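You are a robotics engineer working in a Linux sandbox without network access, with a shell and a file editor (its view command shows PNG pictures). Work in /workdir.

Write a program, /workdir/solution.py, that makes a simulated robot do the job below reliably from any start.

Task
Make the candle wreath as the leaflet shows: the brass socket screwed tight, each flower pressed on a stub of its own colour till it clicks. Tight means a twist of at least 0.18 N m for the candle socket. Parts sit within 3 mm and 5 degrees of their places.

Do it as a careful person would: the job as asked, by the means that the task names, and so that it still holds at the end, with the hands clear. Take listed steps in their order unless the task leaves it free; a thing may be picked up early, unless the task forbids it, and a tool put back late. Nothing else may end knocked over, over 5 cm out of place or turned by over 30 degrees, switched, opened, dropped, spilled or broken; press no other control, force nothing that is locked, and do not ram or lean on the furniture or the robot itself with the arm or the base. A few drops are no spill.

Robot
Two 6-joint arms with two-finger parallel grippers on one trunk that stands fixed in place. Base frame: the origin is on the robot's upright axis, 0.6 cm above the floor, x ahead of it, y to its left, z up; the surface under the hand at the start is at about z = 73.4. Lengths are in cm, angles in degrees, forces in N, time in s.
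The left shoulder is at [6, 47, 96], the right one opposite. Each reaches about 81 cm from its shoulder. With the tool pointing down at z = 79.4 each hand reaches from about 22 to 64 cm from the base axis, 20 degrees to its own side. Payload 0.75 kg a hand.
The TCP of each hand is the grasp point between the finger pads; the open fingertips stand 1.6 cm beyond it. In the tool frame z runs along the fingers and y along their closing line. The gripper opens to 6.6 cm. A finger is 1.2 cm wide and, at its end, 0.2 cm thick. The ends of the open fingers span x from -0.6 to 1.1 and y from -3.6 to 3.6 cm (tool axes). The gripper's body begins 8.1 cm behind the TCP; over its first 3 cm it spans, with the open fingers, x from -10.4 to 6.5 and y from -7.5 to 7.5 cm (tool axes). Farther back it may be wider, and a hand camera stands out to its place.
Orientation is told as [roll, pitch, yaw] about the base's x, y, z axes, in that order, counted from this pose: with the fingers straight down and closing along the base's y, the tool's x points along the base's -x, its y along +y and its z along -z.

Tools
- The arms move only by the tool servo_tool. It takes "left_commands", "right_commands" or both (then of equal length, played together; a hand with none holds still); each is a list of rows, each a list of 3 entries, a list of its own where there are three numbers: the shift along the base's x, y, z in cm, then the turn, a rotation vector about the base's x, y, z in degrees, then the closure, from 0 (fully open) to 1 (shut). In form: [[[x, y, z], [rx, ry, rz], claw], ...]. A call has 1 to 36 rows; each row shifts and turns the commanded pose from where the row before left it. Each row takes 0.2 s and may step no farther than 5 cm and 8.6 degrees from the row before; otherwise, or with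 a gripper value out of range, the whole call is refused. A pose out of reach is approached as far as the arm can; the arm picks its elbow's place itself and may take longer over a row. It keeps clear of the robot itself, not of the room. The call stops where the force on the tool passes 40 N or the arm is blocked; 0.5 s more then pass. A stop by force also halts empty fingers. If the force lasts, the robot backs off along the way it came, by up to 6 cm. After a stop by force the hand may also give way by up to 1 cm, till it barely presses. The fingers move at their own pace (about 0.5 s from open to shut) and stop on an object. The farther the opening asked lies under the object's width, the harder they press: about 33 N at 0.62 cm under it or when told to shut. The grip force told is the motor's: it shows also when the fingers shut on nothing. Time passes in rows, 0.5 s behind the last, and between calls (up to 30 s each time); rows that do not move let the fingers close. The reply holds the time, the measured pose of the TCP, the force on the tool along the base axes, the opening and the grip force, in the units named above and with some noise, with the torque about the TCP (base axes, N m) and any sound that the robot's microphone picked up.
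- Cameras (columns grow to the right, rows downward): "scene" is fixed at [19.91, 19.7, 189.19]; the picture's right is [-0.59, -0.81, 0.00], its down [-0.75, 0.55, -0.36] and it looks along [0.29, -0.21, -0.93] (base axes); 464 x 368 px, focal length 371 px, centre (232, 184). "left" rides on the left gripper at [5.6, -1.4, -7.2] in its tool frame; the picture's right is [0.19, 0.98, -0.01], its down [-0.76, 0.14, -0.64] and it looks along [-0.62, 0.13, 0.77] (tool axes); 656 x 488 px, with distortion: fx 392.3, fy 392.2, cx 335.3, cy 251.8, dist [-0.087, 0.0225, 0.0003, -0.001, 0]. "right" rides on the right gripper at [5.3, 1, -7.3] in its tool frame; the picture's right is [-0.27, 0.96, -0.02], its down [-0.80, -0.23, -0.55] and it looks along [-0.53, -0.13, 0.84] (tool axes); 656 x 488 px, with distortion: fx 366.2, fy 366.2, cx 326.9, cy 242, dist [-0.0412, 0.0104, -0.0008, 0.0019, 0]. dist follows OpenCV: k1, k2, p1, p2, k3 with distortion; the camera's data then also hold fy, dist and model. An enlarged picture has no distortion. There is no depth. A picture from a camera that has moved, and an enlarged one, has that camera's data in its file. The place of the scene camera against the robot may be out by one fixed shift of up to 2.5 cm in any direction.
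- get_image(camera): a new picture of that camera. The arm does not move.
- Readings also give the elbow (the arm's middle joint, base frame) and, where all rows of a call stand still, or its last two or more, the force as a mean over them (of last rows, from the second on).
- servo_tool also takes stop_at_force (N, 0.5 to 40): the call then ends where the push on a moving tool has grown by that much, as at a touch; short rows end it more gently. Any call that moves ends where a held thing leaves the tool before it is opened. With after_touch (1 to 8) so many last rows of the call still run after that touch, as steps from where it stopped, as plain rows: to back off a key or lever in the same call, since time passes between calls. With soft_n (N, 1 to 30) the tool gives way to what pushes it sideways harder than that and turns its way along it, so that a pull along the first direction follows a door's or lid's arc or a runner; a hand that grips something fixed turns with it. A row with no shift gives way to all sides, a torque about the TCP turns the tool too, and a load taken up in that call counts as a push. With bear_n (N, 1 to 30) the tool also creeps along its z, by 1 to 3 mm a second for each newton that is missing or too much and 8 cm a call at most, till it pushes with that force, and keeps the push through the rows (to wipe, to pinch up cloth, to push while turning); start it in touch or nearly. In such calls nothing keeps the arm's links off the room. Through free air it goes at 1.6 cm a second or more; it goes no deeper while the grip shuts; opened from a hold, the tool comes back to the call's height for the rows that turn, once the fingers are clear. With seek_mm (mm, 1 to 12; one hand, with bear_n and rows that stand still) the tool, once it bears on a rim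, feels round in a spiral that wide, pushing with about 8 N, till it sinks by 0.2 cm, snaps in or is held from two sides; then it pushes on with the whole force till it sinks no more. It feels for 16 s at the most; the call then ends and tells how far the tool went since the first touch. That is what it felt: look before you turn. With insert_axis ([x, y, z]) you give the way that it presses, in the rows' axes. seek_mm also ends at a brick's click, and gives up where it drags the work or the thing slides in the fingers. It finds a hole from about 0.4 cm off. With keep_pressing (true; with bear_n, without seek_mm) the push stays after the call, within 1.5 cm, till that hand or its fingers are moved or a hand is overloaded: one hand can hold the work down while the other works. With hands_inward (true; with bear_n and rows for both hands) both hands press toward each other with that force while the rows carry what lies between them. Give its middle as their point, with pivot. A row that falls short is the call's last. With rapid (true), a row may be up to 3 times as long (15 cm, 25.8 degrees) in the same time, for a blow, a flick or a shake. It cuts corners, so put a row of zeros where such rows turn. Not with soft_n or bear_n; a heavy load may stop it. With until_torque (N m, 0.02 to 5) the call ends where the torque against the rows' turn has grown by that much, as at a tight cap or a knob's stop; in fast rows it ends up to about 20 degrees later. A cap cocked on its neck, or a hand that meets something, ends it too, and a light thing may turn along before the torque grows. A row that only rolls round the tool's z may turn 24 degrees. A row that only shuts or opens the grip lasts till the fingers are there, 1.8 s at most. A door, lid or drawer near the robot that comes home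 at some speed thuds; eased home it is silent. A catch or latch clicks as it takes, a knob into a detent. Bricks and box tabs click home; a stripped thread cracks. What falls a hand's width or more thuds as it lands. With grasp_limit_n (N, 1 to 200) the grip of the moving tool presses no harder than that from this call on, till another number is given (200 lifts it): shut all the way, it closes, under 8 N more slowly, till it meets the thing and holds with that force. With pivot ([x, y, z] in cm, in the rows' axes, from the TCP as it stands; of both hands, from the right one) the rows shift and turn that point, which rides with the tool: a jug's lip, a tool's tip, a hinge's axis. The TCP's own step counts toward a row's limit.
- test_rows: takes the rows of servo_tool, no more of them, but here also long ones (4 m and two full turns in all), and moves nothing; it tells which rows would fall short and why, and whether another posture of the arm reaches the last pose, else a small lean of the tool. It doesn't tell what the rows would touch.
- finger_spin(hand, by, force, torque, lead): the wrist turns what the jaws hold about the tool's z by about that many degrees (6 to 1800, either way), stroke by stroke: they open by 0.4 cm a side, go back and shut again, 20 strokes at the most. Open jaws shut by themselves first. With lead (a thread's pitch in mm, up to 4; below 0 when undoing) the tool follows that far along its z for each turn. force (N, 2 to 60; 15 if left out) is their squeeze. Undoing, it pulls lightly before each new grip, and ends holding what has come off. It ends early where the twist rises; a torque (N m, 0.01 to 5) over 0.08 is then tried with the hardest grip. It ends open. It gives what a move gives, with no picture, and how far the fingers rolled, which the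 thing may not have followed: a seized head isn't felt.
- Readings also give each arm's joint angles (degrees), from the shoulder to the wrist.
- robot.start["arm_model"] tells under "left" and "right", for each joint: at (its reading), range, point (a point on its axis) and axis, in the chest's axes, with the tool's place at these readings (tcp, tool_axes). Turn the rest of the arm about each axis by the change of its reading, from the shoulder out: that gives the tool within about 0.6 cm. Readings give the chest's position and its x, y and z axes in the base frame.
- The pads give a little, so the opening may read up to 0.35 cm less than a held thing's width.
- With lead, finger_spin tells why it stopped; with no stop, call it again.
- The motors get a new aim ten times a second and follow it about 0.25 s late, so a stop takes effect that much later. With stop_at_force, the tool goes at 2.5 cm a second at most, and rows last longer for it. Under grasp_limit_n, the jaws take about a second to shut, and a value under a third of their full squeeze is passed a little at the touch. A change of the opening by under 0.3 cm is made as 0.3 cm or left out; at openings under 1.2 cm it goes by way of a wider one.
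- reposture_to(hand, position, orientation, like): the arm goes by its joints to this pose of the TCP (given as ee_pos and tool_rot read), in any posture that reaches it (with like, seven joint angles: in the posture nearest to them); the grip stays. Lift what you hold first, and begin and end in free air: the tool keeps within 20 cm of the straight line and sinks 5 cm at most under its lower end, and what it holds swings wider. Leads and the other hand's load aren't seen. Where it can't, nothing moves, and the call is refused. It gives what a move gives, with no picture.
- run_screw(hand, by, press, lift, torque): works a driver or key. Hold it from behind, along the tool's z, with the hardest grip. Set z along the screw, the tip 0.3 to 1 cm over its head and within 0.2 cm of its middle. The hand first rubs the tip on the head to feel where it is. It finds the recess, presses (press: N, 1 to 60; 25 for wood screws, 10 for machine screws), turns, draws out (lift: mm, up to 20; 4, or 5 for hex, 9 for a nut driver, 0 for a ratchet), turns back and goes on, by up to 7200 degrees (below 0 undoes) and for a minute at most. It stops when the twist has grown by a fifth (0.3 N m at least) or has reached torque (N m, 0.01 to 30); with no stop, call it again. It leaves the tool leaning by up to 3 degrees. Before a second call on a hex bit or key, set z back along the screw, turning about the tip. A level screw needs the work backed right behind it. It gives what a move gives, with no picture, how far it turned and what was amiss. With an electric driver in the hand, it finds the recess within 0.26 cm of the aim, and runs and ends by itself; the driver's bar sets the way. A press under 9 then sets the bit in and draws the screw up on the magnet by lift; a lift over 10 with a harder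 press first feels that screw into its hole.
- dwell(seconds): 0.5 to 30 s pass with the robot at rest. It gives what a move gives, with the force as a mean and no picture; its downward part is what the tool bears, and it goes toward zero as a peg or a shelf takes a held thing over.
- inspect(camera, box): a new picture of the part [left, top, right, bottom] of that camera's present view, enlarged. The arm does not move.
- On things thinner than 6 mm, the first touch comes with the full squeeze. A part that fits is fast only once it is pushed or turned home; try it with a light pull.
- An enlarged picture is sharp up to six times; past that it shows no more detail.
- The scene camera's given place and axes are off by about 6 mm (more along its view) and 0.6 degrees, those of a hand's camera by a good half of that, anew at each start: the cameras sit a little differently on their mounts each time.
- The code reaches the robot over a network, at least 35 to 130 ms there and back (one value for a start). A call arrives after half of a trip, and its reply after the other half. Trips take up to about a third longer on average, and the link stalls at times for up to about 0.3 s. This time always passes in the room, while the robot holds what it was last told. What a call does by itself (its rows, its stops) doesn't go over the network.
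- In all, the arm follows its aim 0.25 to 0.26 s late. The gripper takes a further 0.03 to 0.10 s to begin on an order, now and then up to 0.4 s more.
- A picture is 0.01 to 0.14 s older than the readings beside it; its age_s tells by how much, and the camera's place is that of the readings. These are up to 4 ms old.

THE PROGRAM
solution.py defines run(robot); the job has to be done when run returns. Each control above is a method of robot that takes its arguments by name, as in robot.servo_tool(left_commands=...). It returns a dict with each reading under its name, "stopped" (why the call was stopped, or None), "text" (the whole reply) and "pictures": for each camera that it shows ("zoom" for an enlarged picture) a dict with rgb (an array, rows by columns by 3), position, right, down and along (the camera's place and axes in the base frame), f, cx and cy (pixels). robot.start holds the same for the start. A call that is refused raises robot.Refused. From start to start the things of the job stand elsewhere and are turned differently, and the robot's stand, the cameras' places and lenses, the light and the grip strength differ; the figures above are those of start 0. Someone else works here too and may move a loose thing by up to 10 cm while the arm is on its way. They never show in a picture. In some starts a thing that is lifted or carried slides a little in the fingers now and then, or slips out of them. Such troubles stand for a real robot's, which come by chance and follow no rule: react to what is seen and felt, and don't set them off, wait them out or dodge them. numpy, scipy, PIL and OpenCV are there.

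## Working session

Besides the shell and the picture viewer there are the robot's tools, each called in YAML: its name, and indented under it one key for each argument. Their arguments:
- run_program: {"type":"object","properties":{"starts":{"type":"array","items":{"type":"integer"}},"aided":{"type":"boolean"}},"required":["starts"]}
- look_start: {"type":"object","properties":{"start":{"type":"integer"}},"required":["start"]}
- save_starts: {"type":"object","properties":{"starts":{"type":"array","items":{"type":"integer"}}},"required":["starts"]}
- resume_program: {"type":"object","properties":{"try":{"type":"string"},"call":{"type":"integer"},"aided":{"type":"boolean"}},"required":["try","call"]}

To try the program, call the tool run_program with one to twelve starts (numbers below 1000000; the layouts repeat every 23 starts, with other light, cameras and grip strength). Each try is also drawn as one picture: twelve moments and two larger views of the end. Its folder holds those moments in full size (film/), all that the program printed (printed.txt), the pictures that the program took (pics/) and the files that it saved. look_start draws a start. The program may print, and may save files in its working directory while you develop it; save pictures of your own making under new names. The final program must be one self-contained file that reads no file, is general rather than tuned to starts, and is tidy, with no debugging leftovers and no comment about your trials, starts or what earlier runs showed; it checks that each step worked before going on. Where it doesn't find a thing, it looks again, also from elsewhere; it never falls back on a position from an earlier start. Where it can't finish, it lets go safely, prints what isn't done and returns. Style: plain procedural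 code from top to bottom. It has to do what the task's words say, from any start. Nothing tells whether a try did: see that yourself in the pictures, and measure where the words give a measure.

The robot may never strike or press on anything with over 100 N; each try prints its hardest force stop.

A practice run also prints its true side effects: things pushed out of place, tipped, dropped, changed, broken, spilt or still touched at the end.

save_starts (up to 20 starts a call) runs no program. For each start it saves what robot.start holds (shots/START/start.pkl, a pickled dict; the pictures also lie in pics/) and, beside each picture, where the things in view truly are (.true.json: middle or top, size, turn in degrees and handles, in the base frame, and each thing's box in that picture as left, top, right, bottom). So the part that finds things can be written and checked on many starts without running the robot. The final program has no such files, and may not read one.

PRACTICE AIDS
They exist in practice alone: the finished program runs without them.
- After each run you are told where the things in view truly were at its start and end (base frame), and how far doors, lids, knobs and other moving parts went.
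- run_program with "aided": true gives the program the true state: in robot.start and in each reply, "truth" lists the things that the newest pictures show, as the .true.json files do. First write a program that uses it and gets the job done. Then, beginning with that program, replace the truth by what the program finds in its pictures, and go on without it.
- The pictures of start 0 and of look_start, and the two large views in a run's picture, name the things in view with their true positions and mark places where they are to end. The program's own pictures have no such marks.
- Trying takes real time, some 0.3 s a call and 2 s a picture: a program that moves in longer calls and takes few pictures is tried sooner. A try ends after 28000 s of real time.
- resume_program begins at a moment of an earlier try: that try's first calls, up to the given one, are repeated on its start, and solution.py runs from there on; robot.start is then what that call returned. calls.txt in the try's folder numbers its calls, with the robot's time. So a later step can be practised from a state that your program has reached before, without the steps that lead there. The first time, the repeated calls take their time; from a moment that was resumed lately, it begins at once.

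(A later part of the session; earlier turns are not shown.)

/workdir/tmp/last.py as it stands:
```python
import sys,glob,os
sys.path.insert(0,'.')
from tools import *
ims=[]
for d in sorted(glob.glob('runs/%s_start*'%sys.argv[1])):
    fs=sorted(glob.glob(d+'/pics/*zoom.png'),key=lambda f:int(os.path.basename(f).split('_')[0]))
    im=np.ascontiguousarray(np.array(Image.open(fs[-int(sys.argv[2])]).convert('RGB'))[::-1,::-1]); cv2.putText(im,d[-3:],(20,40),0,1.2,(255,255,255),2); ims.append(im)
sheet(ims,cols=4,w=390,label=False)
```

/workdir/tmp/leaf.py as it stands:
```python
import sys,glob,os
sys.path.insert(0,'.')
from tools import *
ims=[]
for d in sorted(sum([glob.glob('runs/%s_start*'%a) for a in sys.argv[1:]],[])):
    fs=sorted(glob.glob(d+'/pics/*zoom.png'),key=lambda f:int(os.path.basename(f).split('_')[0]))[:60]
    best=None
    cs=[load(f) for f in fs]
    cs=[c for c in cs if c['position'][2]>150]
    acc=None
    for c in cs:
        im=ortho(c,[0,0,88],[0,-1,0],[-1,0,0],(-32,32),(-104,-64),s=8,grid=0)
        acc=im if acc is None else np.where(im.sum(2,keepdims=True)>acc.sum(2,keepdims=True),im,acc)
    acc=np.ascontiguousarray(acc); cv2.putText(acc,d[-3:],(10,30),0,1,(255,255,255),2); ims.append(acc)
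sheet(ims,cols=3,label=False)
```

run_program:
  starts: [309,310,311,312,313,314,315,316,317,318,319,320]

```text
start 309: the program ran to its end; ended at 1366 s after 931 calls; force stops 0; side effects: none; picture: runs/057_start309/film.png
truly, at the start (base frame, cm): leafy arc middle [69.0, 51.9, 75.7], turned -171.0 degrees; leafy arc middle [65.2, 28.8, 76.0], turned -70.0 degrees; leafy arc middle [65.5, -10.8, 76.0], turned 123.0 degrees; leafy arc middle [67.7, -33.9, 76.0], turned -127.0 degrees; brass drip ring middle [50.3, 42.8, 75.6], turned -161.0 degrees; battery candle middle [40.8, -11.7, 77.8], turned -93.0 degrees; clear chimney middle [35.4, -22.8, 76.3], turned 91.0 degrees; purple bow middle [38.8, 30.5, 76.2], turned 51.0 degrees; pink silk flower middle [49.2, -25.4, 76.5], turned 153.0 degrees; yellow silk flower middle [57.0, 23.5, 76.5], turned 10.0 degrees; pink silk flower middle [36.9, 43.6, 75.5], turned -119.0 degrees; pink silk flower middle [39.4, 22.9, 75.5], turned 54.0 degrees; yellow silk flower middle [42.0, -27.6, 75.5], turned -108.0 degrees; pink silk flower middle [72.3, 40.8, 75.5], turned 151.0 degrees; yellow silk flower middle [57.6, -25.5, 76.5], turned 78.0 degrees; candle socket middle [47.2, 47.3, 76.7], turned 83.0 degrees
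truly, at the end (base frame, cm): leafy arc middle [59.5, 3.3, 77.6], turned -133.0 degrees; leafy arc middle [59.1, 13.0, 77.6], turned -43.0 degrees; leafy arc middle [49.8, 2.9, 77.6], turned 137.0 degrees; leafy arc middle [49.4, 12.6, 77.6], turned 48.0 degrees; brass drip ring middle [54.5, 8.0, 77.2], turned 172.0 degrees; battery candle middle [54.5, 7.9, 82.3], turned -62.0 degrees; clear chimney middle [54.5, 8.0, 81.8], turned 96.0 degrees; purple bow middle [43.8, 7.5, 79.0], turned -88.0 degrees; pink silk flower middle [47.5, 4.7, 80.3], turned 141.0 degrees; yellow silk flower middle [61.7, 5.2, 80.3], turned -47.0 degrees; pink silk flower middle [51.3, 14.9, 80.3], turned -24.0 degrees; yellow silk flower middle [57.2, 15.1, 80.3], turned 118.0 degrees; pink silk flower middle [57.7, 0.9, 80.3], turned -17.0 degrees; yellow silk flower middle [47.2, 10.6, 80.3], turned 178.0 degrees; pink silk flower middle [61.5, 11.1, 80.3], turned 126.0 degrees; yellow silk flower middle [51.8, 0.7, 80.3], turned 125.0 degrees
The wreath is done.

start 310: the program ran to its end; ended at 1672 s after 1073 calls; force stops 0; side effects: none; picture: runs/057_start310/film.png
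truly, at the start (base frame, cm): leafy arc middle [74.5, 37.6, 75.7], turned 102.0 degrees; leafy arc middle [63.2, 23.8, 76.7], turned 42.0 degrees; leafy arc middle [69.1, -11.3, 76.7], turned 109.0 degrees; leafy arc middle [74.0, -31.7, 76.7], turned -124.0 degrees; brass drip ring middle [31.9, 38.4, 75.3], turned -138.0 degrees; battery candle middle [42.3, -10.3, 78.4], turned -165.0 degrees; clear chimney middle [49.0, -19.0, 80.6], turned -111.0 degrees; purple bow middle [56.2, 44.8, 76.3], turned 159.0 degrees; pink silk flower middle [51.7, 50.4, 76.2], turned 95.0 degrees; yellow silk flower middle [40.7, 1.4, 76.2], turned -56.0 degrees; pink silk flower middle [42.9, 44.3, 77.2], turned -124.0 degrees; yellow silk flower middle [51.1, -28.1, 77.2], turned -162.0 degrees; pink silk flower middle [61.3, -11.7, 77.2], turned -61.0 degrees; yellow silk flower middle [42.2, 32.3, 77.2], turned -8.0 degrees; pink silk flower middle [57.8, 53.2, 76.2], turned 180.0 degrees; yellow silk flower middle [58.5, -38.6, 76.2], turned 117.0 degrees
truly, at the end (base frame, cm): leafy arc middle [51.9, 2.1, 78.2], turned 140.0 degrees; leafy arc middle [60.1, 12.5, 78.2], turned -38.0 degrees; leafy arc middle [50.8, 11.4, 78.2], turned 52.0 degrees; leafy arc middle [61.1, 3.3, 78.2], turned -129.0 degrees; brass drip ring middle [56.1, 7.3, 77.8], turned 167.0 degrees; battery candle middle [56.1, 7.3, 82.8], turned -144.0 degrees; clear chimney middle [56.1, 7.4, 82.3], turned 22.0 degrees; purple bow middle [45.8, 6.2, 79.6], turned 95.0 degrees; pink silk flower middle [59.6, 0.8, 80.8], turned 102.0 degrees; yellow silk flower middle [58.1, 14.5, 80.8], turned -108.0 degrees; pink silk flower middle [52.4, 13.8, 80.8], turned 168.0 degrees; yellow silk flower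 middle [48.9, 9.4, 80.8], turned 144.0 degrees; pink silk flower middle [49.5, 3.8, 80.8], turned -84.0 degrees; yellow silk flower middle [63.1, 5.3, 80.8], turned -91.0 degrees; pink silk flower middle [62.5, 10.9, 80.8], turned 108.0 degrees; yellow silk flower middle [53.9, 0.2, 80.8], turned -154.0 degrees
Trying again: the ring has slipped out of the fingers
The wreath is done.

start 311: the program ran to its end; ended at 1443 s after 1029 calls; force stops 0; side effects: none; picture: runs/057_start311/film.png
truly, at the start (base frame, cm): leafy arc middle [70.2, 20.6, 76.7], turned -30.0 degrees; leafy arc middle [65.6, 5.0, 76.7], turned -87.0 degrees; leafy arc middle [71.1, -45.5, 75.7], turned 84.0 degrees; leafy arc middle [58.7, -46.8, 76.7], turned -83.0 degrees; brass drip ring middle [41.2, 10.3, 76.3], turned -160.0 degrees; battery candle middle [46.3, -24.8, 79.5], turned 174.0 degrees; clear chimney middle [44.6, -37.4, 80.7], turned -29.0 degrees; purple bow middle [44.0, 27.0, 76.3], turned 168.0 degrees; pink silk flower middle [56.6, 10.3, 77.2], turned 41.0 degrees; yellow silk flower middle [36.5, -22.9, 76.2], turned -85.0 degrees; pink silk flower middle [58.0, -29.6, 77.2], turned -124.0 degrees; yellow silk flower middle [37.6, -17.1, 76.2], turned 87.0 degrees; pink silk flower middle [50.7, 35.7, 76.2], turned 179.0 degrees; yellow silk flower middle [38.1, -49.8, 77.2], turned -69.0 degrees; pink silk flower middle [56.9, 37.3, 76.2], turned 125.0 degrees; yellow silk flower middle [51.6, 20.8, 77.2], turned 114.0 degrees
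truly, at the end (base frame, cm): leafy arc middle [56.1, -5.8, 78.3], turned -48.0 degrees; leafy arc middle [45.9, -14.8, 78.3], turned 132.0 degrees; leafy arc middle [46.4, -5.1, 78.3], turned 43.0 degrees; leafy arc middle [55.5, -15.4, 78.3], turned -139.0 degrees; brass drip ring middle [51.0, -10.2, 77.8], turned -129.0 degrees; battery candle middle [51.0, -10.2, 83.0], turned 124.0 degrees; clear chimney middle [51.1, -10.2, 82.5], turned 1.0 degrees; purple bow middle [40.3, -9.7, 79.7], turned 86.0 degrees; pink silk flower middle [48.4, -3.0, 81.0], turned 28.0 degrees; yellow silk flower middle [57.9, -13.6, 81.0], turned -11.0 degrees; pink silk flower middle [58.2, -7.7, 81.0], turned -138.0 degrees; yellow silk flower middle [47.6, -17.2, 81.0], turned 43.0 degrees; pink silk flower middle [53.5, -17.6, 81.0], turned 88.0 degrees; yellow silk flower middle [54.3, -3.3, 81.0], turned -102.0 degrees; pink silk flower middle [43.7, -12.8, 81.0], turned -14.0 degrees; yellow silk flower middle [44.0, -6.9, 81.0], turned 66.0 degrees
The wreath is done.

start 312: the program ran to its end; ended at 1490 s after 1023 calls; force stops 0; side effects: none; picture: runs/057_start312/film.png
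truly, at the start (base frame, cm): leafy arc middle [71.4, 40.5, 76.9], turned -63.0 degrees; leafy arc middle [65.6, 15.5, 76.9], turned -50.0 degrees; leafy arc middle [63.6, -16.7, 76.9], turned -119.0 degrees; leafy arc middle [64.8, -41.6, 76.9], turned 89.0 degrees; brass drip ring middle [42.5, 17.2, 76.2], turned -97.0 degrees; battery candle middle [40.9, -4.0, 78.6], turned 67.0 degrees; clear chimney middle [46.1, -32.3, 80.8], turned 4.0 degrees; purple bow middle [52.4, 31.5, 78.1], turned -166.0 degrees; pink silk flower middle [77.4, 28.5, 76.3], turned 86.0 degrees; yellow silk flower middle [40.3, -16.4, 76.3], turned 57.0 degrees; pink silk flower middle [49.0, -21.0, 77.4], turned -94.0 degrees; yellow silk flower middle [65.6, 28.6, 77.4], turned 113.0 degrees; pink silk flower middle [55.7, 43.0, 76.3], turned -173.0 degrees; yellow silk flower middle [42.6, -25.4, 77.4], turned -170.0 degrees; pink silk flower middle [54.2, 20.4, 77.4], turned -56.0 degrees; yellow silk flower middle [46.4, -43.3, 76.3], turned -97.0 degrees
truly, at the end (base frame, cm): leafy arc middle [50.8, 6.7, 78.4], turned 45.0 degrees; leafy arc middle [60.2, 6.7, 78.4], turned -46.0 degrees; leafy arc middle [60.1, -2.8, 78.4], turned -135.0 degrees; leafy arc middle [50.7, -2.7, 78.4], turned 134.0 degrees; brass drip ring middle [55.5, 1.9, 78.0], turned -54.0 degrees; battery candle middle [55.4, 1.9, 83.0], turned 52.0 degrees; clear chimney middle [55.6, 1.9, 82.5], turned -72.0 degrees; purple bow middle [45.0, 2.0, 79.8], turned 89.0 degrees; pink silk flower middle [48.4, -0.9, 81.0], turned -19.0 degrees; yellow silk flower middle [58.4, 8.9, 81.0], turned -4.0 degrees; pink silk flower middle [52.6, 8.9, 81.0], turned 41.0 degrees; yellow silk flower middle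 [62.4, -1.0, 81.0], turned -97.0 degrees; pink silk flower middle [58.2, -5.1, 81.0], turned 56.0 degrees; yellow silk flower middle [52.5, -5.0, 81.0], turned -87.0 degrees; pink silk flower middle [62.4, 4.7, 81.0], turned 49.0 degrees; yellow silk flower middle [48.5, 4.9, 81.0], turned -117.0 degrees
The wreath is done.

start 313: the program ran to its end; ended at 1450 s after 995 calls; force stops 0; side effects: none; picture: runs/057_start313/film.png
truly, at the start (base frame, cm): leafy arc middle [63.5, 31.4, 76.2], turned 116.0 degrees; leafy arc middle [59.4, 43.9, 75.1], turned -170.0 degrees; leafy arc middle [64.9, -23.0, 76.2], turned -55.0 degrees; leafy arc middle [70.4, -38.9, 76.2], turned 19.0 degrees; brass drip ring middle [30.7, -2.6, 74.7], turned -74.0 degrees; battery candle middle [48.3, -31.0, 79.0], turned 39.0 degrees; clear chimney middle [43.7, -39.5, 80.3], turned -117.0 degrees; purple bow middle [66.2, 20.0, 75.7], turned -119.0 degrees; pink silk flower middle [57.7, 11.4, 76.7], turned -49.0 degrees; yellow silk flower middle [39.3, -16.2, 75.6], turned -17.0 degrees; pink silk flower middle [45.1, 36.6, 76.7], turned -151.0 degrees; yellow silk flower middle [47.6, 13.2, 76.7], turned -35.0 degrees; pink silk flower middle [58.6, -45.7, 76.7], turned -19.0 degrees; yellow silk flower middle [38.3, -34.1, 75.6], turned -180.0 degrees; pink silk flower middle [74.0, 23.9, 75.6], turned 112.0 degrees; yellow silk flower middle [55.0, -24.6, 76.7], turned -7.0 degrees
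truly, at the end (base frame, cm): leafy arc middle [48.3, -9.5, 77.8], turned 137.0 degrees; leafy arc middle [58.2, -9.0, 77.8], turned -133.0 degrees; leafy arc middle [57.8, 0.9, 77.8], turned -42.0 degrees; leafy arc middle [48.0, 0.5, 77.8], turned 48.0 degrees; brass drip ring middle [53.1, -4.3, 77.3], turned -43.0 degrees; battery candle middle [53.1, -4.2, 82.6], turned 116.0 degrees; clear chimney middle [53.1, -4.2, 82.0], turned -146.0 degrees; purple bow middle [42.2, -4.7, 79.2], turned 91.0 degrees; pink silk flower middle [49.8, 2.9, 80.5], turned -66.0 degrees; yellow silk flower middle [45.7, -1.5, 80.5], turned -78.0 degrees; pink silk flower middle [56.4, -11.4, 80.5], turned 156.0 degrees; yellow silk flower middle [55.9, 3.1, 80.5], turned -3.0 degrees; pink silk flower middle [60.3, -1.0, 80.5], turned 73.0 degrees; yellow silk flower middle [50.4, -11.6, 80.5], turned -57.0 degrees; pink silk flower middle [46.0, -7.5, 80.5], turned 53.0 degrees; yellow silk flower middle [60.5, -7.0, 80.5], turned 35.0 degrees
The wreath is done.

start 314: the program ran to its end; ended at 1675 s after 1090 calls; force stops 0; side effects: none; picture: runs/057_start314/film.png
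truly, at the start (base frame, cm): leafy arc middle [70.4, 33.1, 76.1], turned 30.0 degrees; leafy arc middle [69.7, 16.5, 76.1], turned 51.0 degrees; leafy arc middle [66.5, -21.3, 76.1], turned -91.0 degrees; leafy arc middle [69.0, -43.4, 75.9], turned 29.0 degrees; brass drip ring middle [47.9, 18.9, 75.6], turned -74.0 degrees; battery candle middle [41.3, -2.0, 77.7], turned 52.0 degrees; clear chimney middle [50.7, -30.5, 79.9], turned 27.0 degrees; purple bow middle [62.3, 22.3, 75.9], turned 178.0 degrees; pink silk flower middle [45.6, 34.4, 75.5], turned -22.0 degrees; yellow silk flower middle [44.5, -32.4, 76.5], turned -45.0 degrees; pink silk flower middle [51.1, 43.1, 75.5], turned 64.0 degrees; yellow silk flower middle [60.4, 13.2, 76.5], turned -107.0 degrees; pink silk flower middle [53.4, -17.6, 76.5], turned 116.0 degrees; yellow silk flower middle [47.5, -25.1, 76.5], turned 8.0 degrees; pink silk flower middle [62.7, 46.2, 75.5], turned -17.0 degrees; yellow silk flower middle [56.9, -43.4, 75.5], turned -115.0 degrees
truly, at the end (base frame, cm): leafy arc middle [62.2, 3.2, 77.5], turned -48.0 degrees; leafy arc middle [52.5, -5.6, 77.5], turned 132.0 degrees; leafy arc middle [61.8, -6.1, 77.5], turned -137.0 degrees; leafy arc middle [52.9, 3.7, 77.5], turned 44.0 degrees; brass drip ring middle [57.4, -1.2, 77.1], turned -77.0 degrees; battery candle middle [57.4, -1.2, 82.1], turned -160.0 degrees; clear chimney middle [57.5, -1.2, 81.6], turned 145.0 degrees; purple bow middle [47.1, -0.8, 78.9], turned 88.0 degrees; pink silk flower middle [50.4, -3.8, 80.1], turned 27.0 degrees; yellow silk flower middle [50.6, 1.9, 80.1], turned 13.0 degrees; pink silk flower middle [54.8, 5.7, 80.1], turned 78.0 degrees; yellow silk flower middle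 [64.1, -4.3, 80.1], turned 117.0 degrees; pink silk flower middle [59.9, -8.2, 80.1], turned 122.0 degrees; yellow silk flower middle [54.2, -7.9, 80.1], turned 81.0 degrees; pink silk flower middle [64.3, 1.3, 80.1], turned -140.0 degrees; yellow silk flower middle [60.5, 5.5, 80.1], turned -137.0 degrees
The wreath is done.

start 315: the program ran to its end; ended at 1358 s after 928 calls; force stops 0; side effects: none; picture: runs/057_start315/film.png
truly, at the start (base frame, cm): leafy arc middle [64.3, 35.8, 76.8], turned -108.0 degrees; leafy arc middle [62.6, 19.6, 76.8], turned -77.0 degrees; leafy arc middle [65.4, -20.8, 76.8], turned 73.0 degrees; leafy arc middle [66.7, -39.9, 76.8], turned 38.0 degrees; brass drip ring middle [46.5, 48.0, 75.3], turned -85.0 degrees; battery candle middle [44.9, -33.7, 79.7], turned 49.0 degrees; clear chimney middle [43.2, -23.8, 80.9], turned -17.0 degrees; purple bow middle [39.4, 15.6, 77.0], turned -180.0 degrees; pink silk flower middle [49.6, -31.4, 77.3], turned 5.0 degrees; yellow silk flower middle [39.0, -4.5, 76.2], turned 39.0 degrees; pink silk flower middle [72.3, 26.3, 76.2], turned -170.0 degrees; yellow silk flower middle [55.5, -45.6, 76.2], turned 166.0 degrees; pink silk flower middle [42.9, 29.0, 77.3], turned -106.0 degrees; yellow silk flower middle [38.2, -11.1, 76.2], turned -6.0 degrees; pink silk flower middle [73.0, 38.8, 76.2], turned 2.0 degrees; yellow silk flower middle [48.7, 34.5, 77.3], turned 64.0 degrees
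truly, at the end (base frame, cm): leafy arc middle [60.0, -4.2, 78.4], turned -131.0 degrees; leafy arc middle [59.3, 5.8, 78.4], turned -40.0 degrees; leafy arc middle [50.0, -4.8, 78.4], turned 138.0 degrees; leafy arc middle [49.4, 5.2, 78.4], turned 50.0 degrees; brass drip ring middle [54.8, 0.4, 78.0], turned -128.0 degrees; battery candle middle [54.7, 0.5, 83.3], turned -127.0 degrees; clear chimney middle [54.8, 0.4, 82.7], turned -89.0 degrees; purple bow middle [43.8, -0.3, 79.9], turned 94.0 degrees; pink silk flower middle [58.3, -6.6, 81.2], turned 10.0 degrees; yellow silk flower middle [47.2, 3.0, 81.2], turned -36.0 degrees; pink silk flower middle [47.6, -3.1, 81.2], turned 133.0 degrees; yellow silk flower middle [52.2, -7.1, 81.2], turned 176.0 degrees; pink silk flower middle [51.2, 7.5, 81.2], turned -74.0 degrees; yellow silk flower middle [62.2, -2.1, 81.2], turned 12.0 degrees; pink silk flower middle [61.8, 4.0, 81.2], turned -40.0 degrees; yellow silk flower middle [57.3, 8.0, 81.2], turned 7.0 degrees
The wreath is done.

start 316: the program ran to its end; ended at 1639 s after 1181 calls; force stops 0; side effects: none; picture: runs/057_start316/film.png
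truly, at the start (base frame, cm): leafy arc middle [66.2, 33.4, 75.7], turned 85.0 degrees; leafy arc middle [63.5, 19.7, 75.7], turned -86.0 degrees; leafy arc middle [74.4, -34.6, 74.6], turned 65.0 degrees; leafy arc middle [62.1, -35.7, 75.7], turned -46.0 degrees; brass drip ring middle [39.7, 29.4, 74.8], turned 148.0 degrees; battery candle middle [52.9, -42.7, 77.3], turned 50.0 degrees; clear chimney middle [46.5, -45.6, 78.5], turned -79.0 degrees; purple bow middle [50.1, 38.2, 75.2], turned 55.0 degrees; pink silk flower middle [34.7, 40.4, 75.1], turned 169.0 degrees; yellow silk flower middle [40.8, -27.1, 76.1], turned -122.0 degrees; pink silk flower middle [52.4, 47.3, 75.1], turned 119.0 degrees; yellow silk flower middle [55.1, -27.8, 76.1], turned 126.0 degrees; pink silk flower middle [54.5, 21.9, 76.1], turned 39.0 degrees; yellow silk flower middle [37.8, -33.4, 75.1], turned 104.0 degrees; pink silk flower middle [39.5, 17.3, 75.1], turned -112.0 degrees; yellow silk flower middle [54.9, -20.6, 76.1], turned 18.0 degrees
truly, at the end (base frame, cm): leafy arc middle [48.5, 6.1, 77.1], turned 47.0 degrees; leafy arc middle [57.9, 6.3, 77.1], turned -44.0 degrees; leafy arc middle [48.7, -3.2, 77.1], turned 136.0 degrees; leafy arc middle [58.1, -3.0, 77.1], turned -134.0 degrees; brass drip ring middle [53.4, 1.5, 76.7], turned -30.0 degrees; battery candle middle [53.4, 1.6, 81.7], turned -172.0 degrees; clear chimney middle [53.4, 1.6, 81.2], turned -123.0 degrees; purple bow middle [43.1, 1.3, 78.5], turned 91.0 degrees; pink silk flower middle [46.5, -1.5, 79.7], turned -56.0 degrees; yellow silk flower middle [56.0, 8.4, 79.7], turned -28.0 degrees; pink silk flower middle [56.3, -5.3, 79.7], turned 138.0 degrees; yellow silk flower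 middle [50.6, -5.4, 79.7], turned 136.0 degrees; pink silk flower middle [60.1, 4.5, 79.7], turned 71.0 degrees; yellow silk flower middle [46.4, 4.2, 79.7], turned 61.0 degrees; pink silk flower middle [50.4, 8.3, 79.7], turned -22.0 degrees; yellow silk flower middle [60.2, -1.2, 79.7], turned -41.0 degrees
Trying again: the ring has slipped out of the fingers
Trying again: the socket has slipped out of the fingers
The wreath is done.

start 317: the program ran to its end; ended at 1520 s after 1005 calls; force stops 0; side effects: none; picture: runs/057_start317/film.png
truly, at the start (base frame, cm): leafy arc middle [72.4, 38.0, 76.0], turned -13.0 degrees; leafy arc middle [70.7, 23.2, 76.0], turned 66.0 degrees; leafy arc middle [61.4, -20.2, 76.0], turned -77.0 degrees; leafy arc middle [62.9, -45.4, 75.9], turned 110.0 degrees; brass drip ring middle [63.1, 31.7, 75.6], turned -162.0 degrees; battery candle middle [34.0, -29.7, 77.7], turned 51.0 degrees; clear chimney middle [43.7, -39.4, 80.0], turned -18.0 degrees; purple bow middle [43.5, 27.7, 75.6], turned 97.0 degrees; pink silk flower middle [56.0, 22.5, 76.5], turned -91.0 degrees; yellow silk flower middle [43.2, -26.5, 76.5], turned -104.0 degrees; pink silk flower middle [40.3, 15.9, 75.4], turned -95.0 degrees; yellow silk flower middle [45.6, 41.1, 76.5], turned 172.0 degrees; pink silk flower middle [37.7, -41.0, 76.5], turned 99.0 degrees; yellow silk flower middle [36.5, -14.6, 75.4], turned -29.0 degrees; pink silk flower middle [62.7, 42.6, 75.4], turned 65.0 degrees; yellow silk flower middle [34.3, -21.6, 75.4], turned 17.0 degrees
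truly, at the end (base frame, cm): leafy arc middle [58.2, 6.2, 77.6], turned -50.0 degrees; leafy arc middle [47.7, -2.9, 77.6], turned 130.0 degrees; leafy arc middle [48.5, 6.8, 77.6], turned 41.0 degrees; leafy arc middle [57.5, -3.6, 77.6], turned -139.0 degrees; brass drip ring middle [53.0, 1.5, 77.1], turned 174.0 degrees; battery candle middle [53.0, 1.6, 82.3], turned -89.0 degrees; clear chimney middle [53.0, 1.5, 81.8], turned 99.0 degrees; purple bow middle [42.2, 2.4, 79.0], turned 85.0 degrees; pink silk flower middle [55.4, -5.8, 80.3], turned -150.0 degrees; yellow silk flower middle [49.5, -5.4, 80.3], turned -21.0 degrees; pink silk flower middle [50.6, 9.0, 80.3], turned 168.0 degrees; yellow silk flower middle [56.5, 8.5, 80.3], turned -148.0 degrees; pink silk flower middle [45.6, -0.9, 80.3], turned 84.0 degrees; yellow silk flower middle [59.9, -1.9, 80.3], turned -21.0 degrees; pink silk flower middle [60.4, 4.0, 80.3], turned 17.0 degrees; yellow silk flower middle [46.1, 5.1, 80.3], turned 133.0 degrees
Trying again: the ring is not where it was
The wreath is done.

start 318: the program ran to its end; ended at 1477 s after 1027 calls; force stops 0; side effects: none; picture: runs/057_start318/film.png
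truly, at the start (base frame, cm): leafy arc middle [75.8, 37.4, 75.0], turned -75.0 degrees; leafy arc middle [65.2, 23.7, 76.0], turned -104.0 degrees; leafy arc middle [72.0, -28.0, 75.5], turned -158.0 degrees; leafy arc middle [63.1, -40.4, 75.6], turned -158.0 degrees; brass drip ring middle [48.2, 18.8, 75.6], turned 103.0 degrees; battery candle middle [49.8, -37.0, 78.7], turned 177.0 degrees; clear chimney middle [39.9, -40.9, 78.8], turned -61.0 degrees; purple bow middle [73.2, 26.4, 76.1], turned 7.0 degrees; pink silk flower middle [59.5, -27.4, 76.4], turned 36.0 degrees; yellow silk flower middle [40.3, -17.5, 76.4], turned -143.0 degrees; pink silk flower middle [39.0, 22.5, 75.4], turned -11.0 degrees; yellow silk flower middle [35.5, -27.7, 75.4], turned -61.0 degrees; pink silk flower middle [67.6, 42.0, 76.4], turned -135.0 degrees; yellow silk flower middle [36.6, 0.0, 75.4], turned -143.0 degrees; pink silk flower middle [55.0, 45.9, 75.4], turned 67.0 degrees; yellow silk flower middle [49.0, 33.1, 76.4], turned 53.0 degrees
truly, at the end (base frame, cm): leafy arc middle [47.9, 0.0, 77.5], turned 133.0 degrees; leafy arc middle [57.4, 9.3, 77.5], turned -46.0 degrees; leafy arc middle [57.3, -0.1, 77.5], turned -136.0 degrees; leafy arc middle [48.1, 9.4, 77.5], turned 44.0 degrees; brass drip ring middle [52.7, 4.6, 77.0], turned 100.0 degrees; battery candle middle [52.7, 4.6, 82.0], turned -49.0 degrees; clear chimney middle [52.7, 4.6, 81.5], turned 89.0 degrees; purple bow middle [42.4, 4.7, 78.8], turned 89.0 degrees; pink silk flower middle [45.8, 1.9, 80.0], turned 87.0 degrees; yellow silk flower middle [49.7, -2.2, 80.0], turned -68.0 degrees; pink silk flower middle [55.4, -2.3, 80.0], turned -86.0 degrees; yellow silk flower middle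 [45.9, 7.6, 80.0], turned 101.0 degrees; pink silk flower middle [49.9, 11.5, 80.0], turned 44.0 degrees; yellow silk flower middle [59.5, 1.6, 80.0], turned 161.0 degrees; pink silk flower middle [59.6, 7.3, 80.0], turned 72.0 degrees; yellow silk flower middle [55.6, 11.4, 80.0], turned 113.0 degrees
The wreath is done.

start 319: the program ran to its end; ended at 1689 s after 1055 calls; force stops 0; side effects: none; picture: runs/057_start319/film.png
truly, at the start (base frame, cm): leafy arc middle [61.4, 41.6, 75.9], turned 147.0 degrees; leafy arc middle [70.6, 27.1, 75.2], turned 79.0 degrees; leafy arc middle [67.6, -24.5, 76.3], turned 85.0 degrees; leafy arc middle [67.4, -39.4, 76.3], turned 102.0 degrees; brass drip ring middle [44.9, 15.7, 75.9], turned 178.0 degrees; battery candle middle [56.2, -22.1, 79.2], turned 133.0 degrees; clear chimney middle [59.3, -39.8, 80.4], turned -5.0 degrees; purple bow middle [39.2, 36.0, 75.9], turned -77.0 degrees; pink silk flower middle [51.6, 15.4, 76.8], turned -109.0 degrees; yellow silk flower middle [34.8, -27.9, 75.7], turned 21.0 degrees; pink silk flower middle [37.4, 23.0, 76.8], turned -179.0 degrees; yellow silk flower middle [44.5, 27.4, 76.8], turned 70.0 degrees; pink silk flower middle [36.6, 7.4, 75.7], turned 111.0 degrees; yellow silk flower middle [37.4, -13.2, 75.7], turned 31.0 degrees; pink silk flower middle [47.7, -30.1, 76.8], turned 163.0 degrees; yellow silk flower middle [49.3, -43.0, 76.8], turned 23.0 degrees
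truly, at the end (base frame, cm): leafy arc middle [57.3, -1.1, 77.9], turned -40.0 degrees; leafy arc middle [48.4, -11.9, 77.9], turned 140.0 degrees; leafy arc middle [58.3, -11.0, 77.9], turned -129.0 degrees; leafy arc middle [47.4, -2.0, 77.9], turned 50.0 degrees; brass drip ring middle [52.9, -6.4, 77.4], turned 62.0 degrees; battery candle middle [52.9, -6.5, 82.7], turned 138.0 degrees; clear chimney middle [52.9, -6.4, 82.2], turned -59.0 degrees; purple bow middle [42.0, -7.6, 79.3], turned -84.0 degrees; pink silk flower middle [49.1, 0.5, 80.6], turned -104.0 degrees; yellow silk flower middle [45.3, -4.2, 80.6], turned 80.0 degrees; pink silk flower middle [45.9, -10.2, 80.6], turned -93.0 degrees; yellow silk flower middle [50.6, -14.0, 80.6], turned 1.0 degrees; pink silk flower middle [59.8, -2.7, 80.6], turned 87.0 degrees; yellow silk flower middle [55.2, 1.1, 80.6], turned -80.0 degrees; pink silk flower middle [56.6, -13.4, 80.6], turned 114.0 degrees; yellow silk flower middle [60.4, -8.8, 80.6], turned -1.0 degrees
Trying again: the arc is not where it was
The wreath is done.

start 320: the program ran to its end; ended at 1390 s after 943 calls; force stops 0; side effects: none; picture: runs/057_start320/film.png
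truly, at the start (base frame, cm): leafy arc middle [68.9, 35.8, 75.1], turned 86.0 degrees; leafy arc middle [64.4, 15.9, 75.1], turned 122.0 degrees; leafy arc middle [63.9, -22.9, 75.1], turned 122.0 degrees; leafy arc middle [67.9, -35.1, 75.1], turned 117.0 degrees; brass drip ring middle [42.9, 17.4, 74.7], turned -56.0 degrees; battery candle middle [38.3, -9.1, 76.8], turned -41.0 degrees; clear chimney middle [46.4, -38.0, 79.0], turned 170.0 degrees; purple bow middle [55.7, 44.3, 75.2], turned -66.0 degrees; pink silk flower middle [36.8, 33.3, 74.5], turned 170.0 degrees; yellow silk flower middle [63.7, -40.2, 75.6], turned 109.0 degrees; pink silk flower middle [50.6, 36.4, 75.6], turned -9.0 degrees; yellow silk flower middle [39.9, -29.5, 74.5], turned 177.0 degrees; pink silk flower middle [72.7, 23.8, 74.5], turned 154.0 degrees; yellow silk flower middle [38.6, -16.3, 74.5], turned -155.0 degrees; pink silk flower middle [61.7, 42.5, 74.5], turned -79.0 degrees; yellow silk flower middle [46.0, -28.5, 75.6], turned 134.0 degrees
truly, at the end (base frame, cm): leafy arc middle [58.4, 1.0, 76.6], turned -44.0 degrees; leafy arc middle [49.1, 0.9, 76.6], turned 48.0 degrees; leafy arc middle [58.5, -8.3, 76.6], turned -133.0 degrees; leafy arc middle [49.2, -8.5, 76.6], turned 136.0 degrees; brass drip ring middle [53.9, -3.8, 76.2], turned -55.0 degrees; battery candle middle [53.8, -3.7, 81.1], turned -128.0 degrees; clear chimney middle [54.0, -3.8, 80.6], turned 82.0 degrees; purple bow middle [43.5, -4.0, 77.9], turned -89.0 degrees; pink silk flower middle [47.0, -6.8, 79.2], turned 20.0 degrees; yellow silk flower middle [60.8, -6.4, 79.2], turned 110.0 degrees; pink silk flower middle [56.8, -10.6, 79.2], turned -120.0 degrees; yellow silk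 flower middle [46.9, -1.1, 79.2], turned -90.0 degrees; pink silk flower middle [60.6, -0.7, 79.2], turned 135.0 degrees; yellow silk flower middle [51.1, -10.7, 79.2], turned 162.0 degrees; pink silk flower middle [50.8, 3.1, 79.2], turned -166.0 degrees; yellow silk flower middle [56.5, 3.2, 79.2], turned -121.0 degrees
Trying again: the chimney sits too far askew in the fingers
The wreath is done.
```

```bash
cd /workdir && python3 tmp/last.py 057 2 && cp tmp/a.png tmp/ends057.png && python3 tmp/leaf.py 057 && cp tmp/a.png tmp/leaf057.png && ls -la tmp/ends057.png tmp/leaf057.png
```

```text
-rw-r--r-- 1 agent agent 2238518 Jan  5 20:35 tmp/ends057.png
-rw-r--r-- 1 agent agent 3231526 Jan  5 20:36 tmp/leaf057.png
```

View /workdir/tmp/ends057.png

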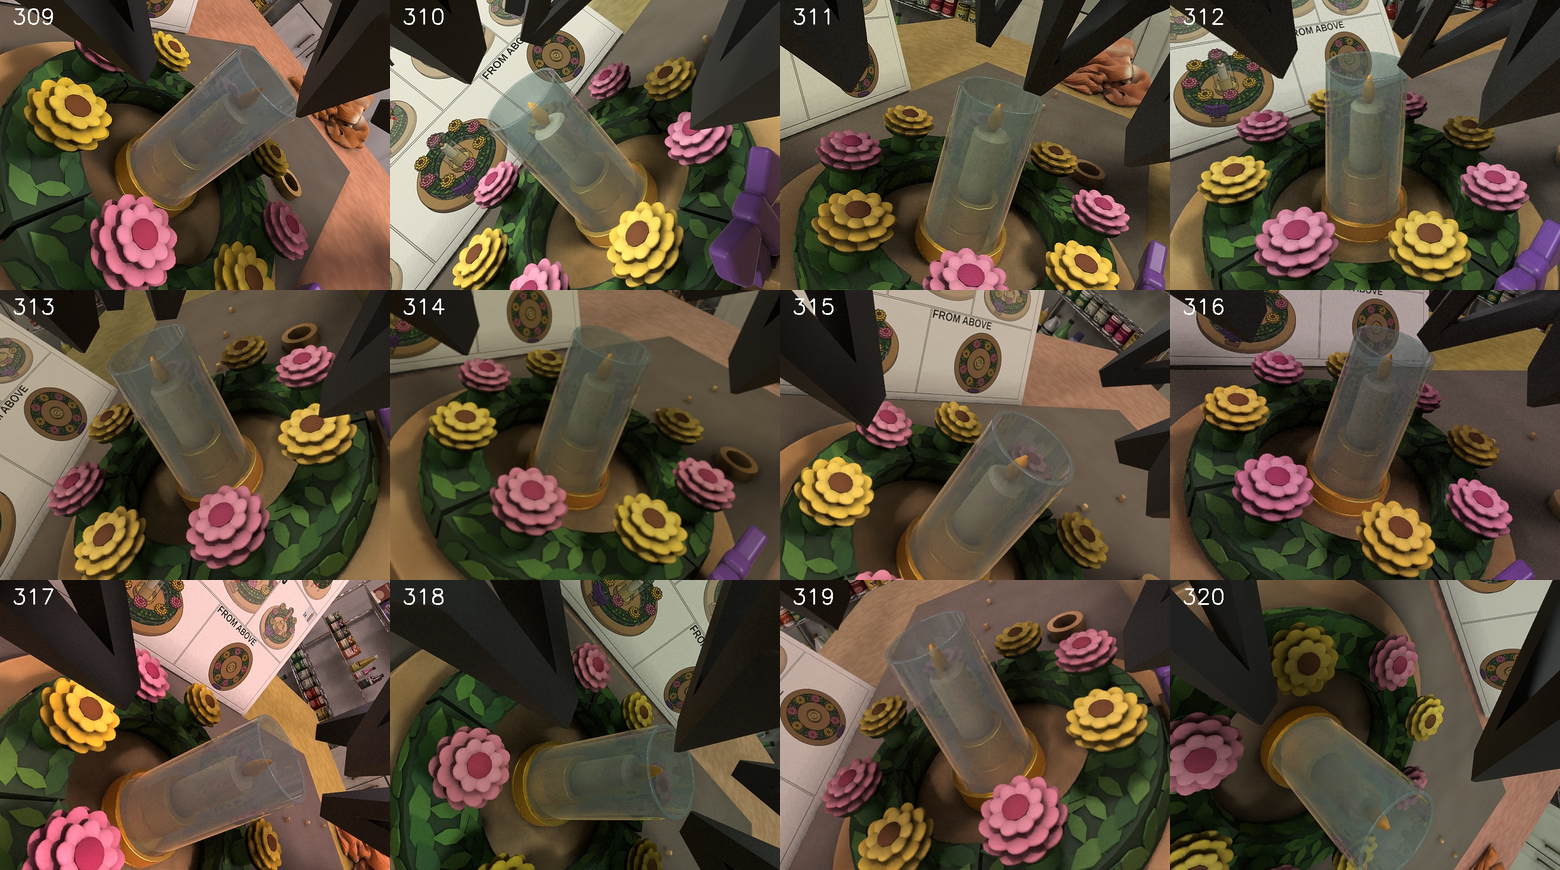

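View /workdir/tmp/leaf057.png

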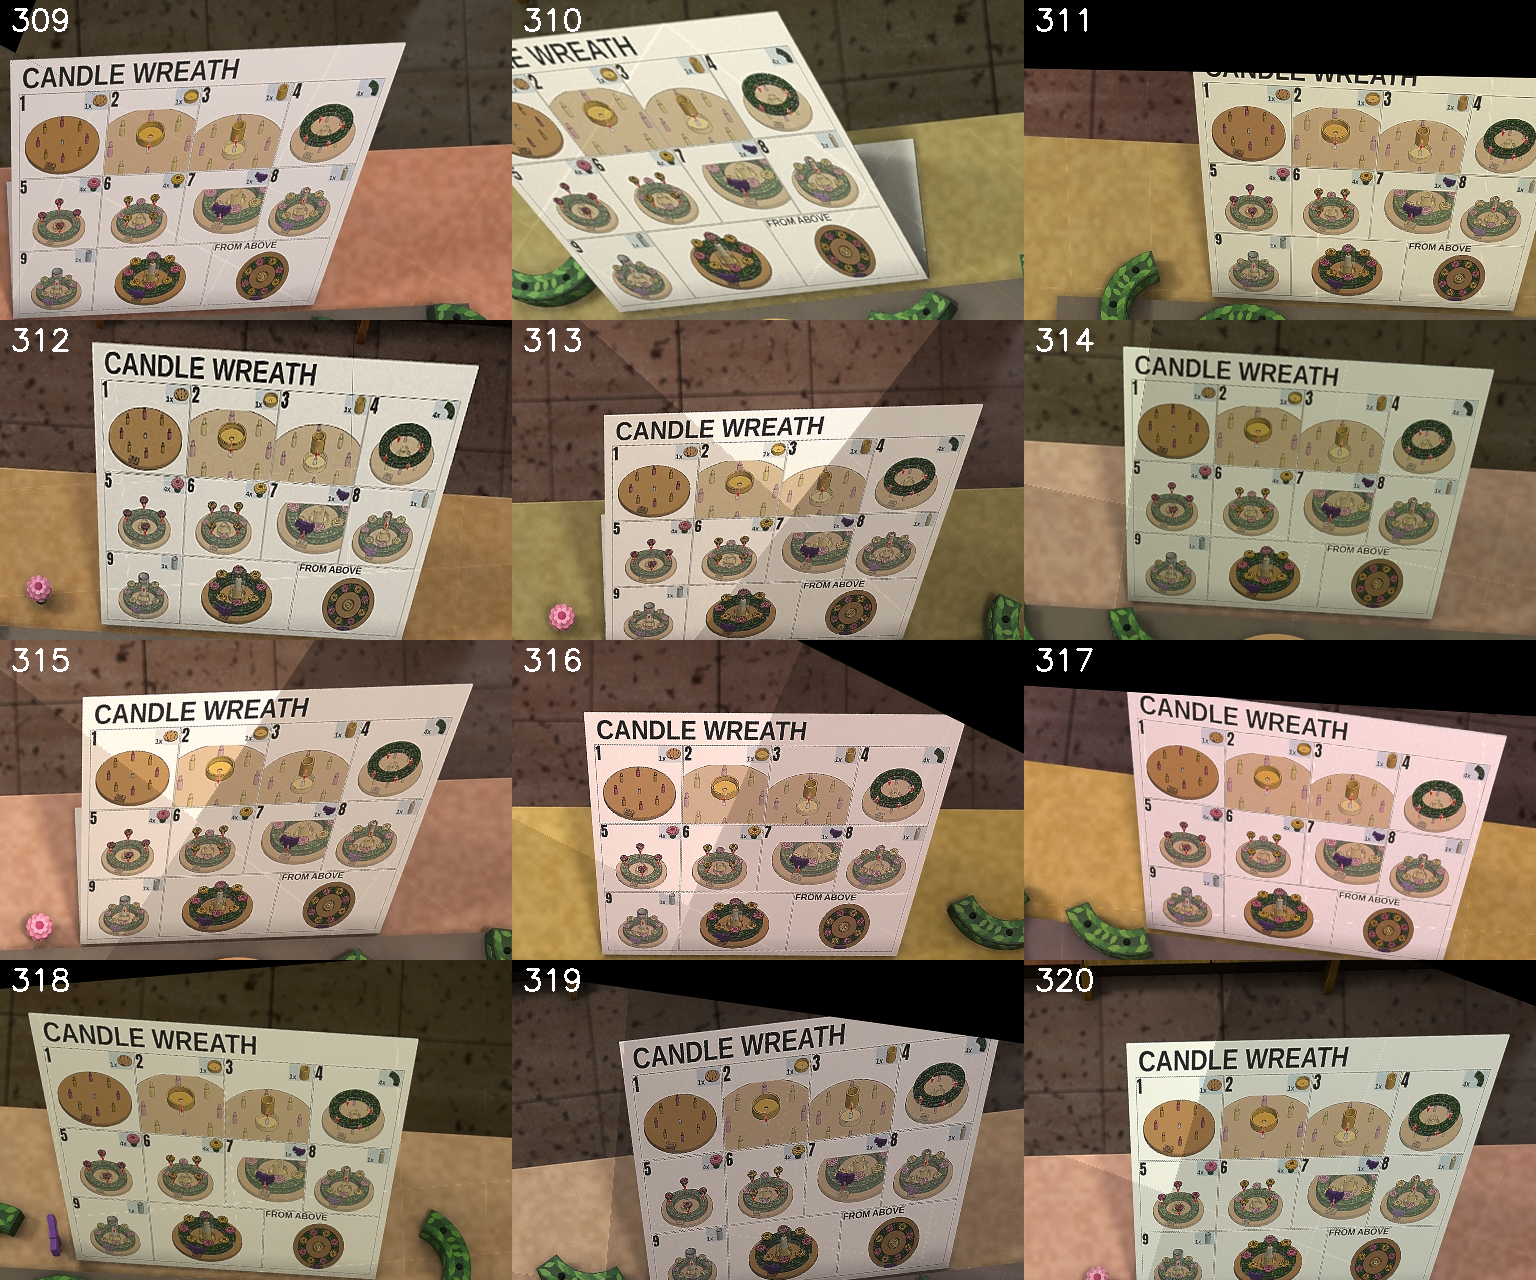

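```bash
cd /workdir && ls runs/057_start316 && head -c 1500 runs/057_start316/calls.txt && echo ... && grep -n -i "finger_spin\|until_torque" runs/057_start316/calls.txt | head -30 && grep -c -i click runs/057_start316/calls.txt; grep -n "0.28\|click" solution.py | head -30; cmp solution.py tmp/final_056.py && echo same; grep -n "open(\|import " solution.py
```

```text
calls.txt
film
film.png
pics
printed.txt
solution.py
1 3.8 s servo_tool
2 7.6 s servo_tool
3 7.7 s inspect
4 7.8 s inspect
5 7.8 s inspect
6 7.9 s inspect
7 7.9 s inspect
8 8.0 s inspect
9 8.1 s inspect
10 8.1 s inspect
11 8.2 s inspect
12 18.0 s servo_tool
13 18.0 s inspect
14 21.2 s servo_tool
15 21.3 s inspect
16 25.0 s servo_tool
17 25.1 s inspect
18 28.4 s servo_tool
19 28.5 s inspect
20 32.3 s servo_tool
21 32.3 s inspect
22 38.3 s servo_tool
23 38.3 s inspect
24 41.7 s servo_tool
25 41.8 s inspect
26 46.2 s servo_tool
27 46.2 s inspect
28 49.6 s servo_tool
29 49.6 s inspect
30 56.9 s servo_tool
31 62.0 s servo_tool
32 62.0 s inspect
33 65.1 s servo_tool
34 65.2 s inspect
35 68.7 s servo_tool
36 68.8 s inspect
37 72.5 s servo_tool
38 72.5 s inspect
39 76.2 s servo_tool
40 76.3 s inspect
41 83.6 s servo_tool
42 83.6 s inspect
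43 86.8 s servo_tool
44 86.8 s inspect
45 90.0 s servo_tool
46 90.0 s inspect
47 93.6 s servo_tool
48 93.7 s inspect
49 101.1 s servo_tool
50 104.3 s inspect
51 104.4 s inspect
52 104.5 s inspect
53 104.6 s inspect
54 104.7 s inspect
55 104.7 s inspect
56 104.8 s inspect
57 104.9 s inspect
58 104.9 s inspect
59 105.0 s inspect
60 105.1 s inspect
61 105.2 s inspect
62 105.2 s inspect
63 105.3 s inspect
64 139.0 s servo_tool
65 139.1 s inspect
66 140.5 s servo_tool
67 140.5 s inspect
68 142.3 s servo_tool
69 143.5 s servo_tool
70 144.4 s servo_tool
71 145.6 s servo_tool
72 152.8 s servo_tool
73 153.9 s servo_tool
74 154.8 s servo_tool
75 155.6 s servo_tool
76 156.7 s servo_tool
77 159.5 s servo_tool
78 ...
0
220:    peg = lathe([(0.28, 0), (0.28, 0.8), (0, 0.8)], "wood", 12)
1872:    """Press the load down ever harder: a flower till it clicks, anything else till it is seen to be home."""
1954:            return "has not clicked"
1955:    elif np.hypot(aside, height) > 0.28 or angle > 4.5:
same
5:import cv2
6:import numpy as np
7:from scipy import ndimage
8:from scipy.optimize import least_squares
9:from scipy.spatial import ConvexHull, cKDTree
10:from scipy.spatial.transform import Rotation
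```

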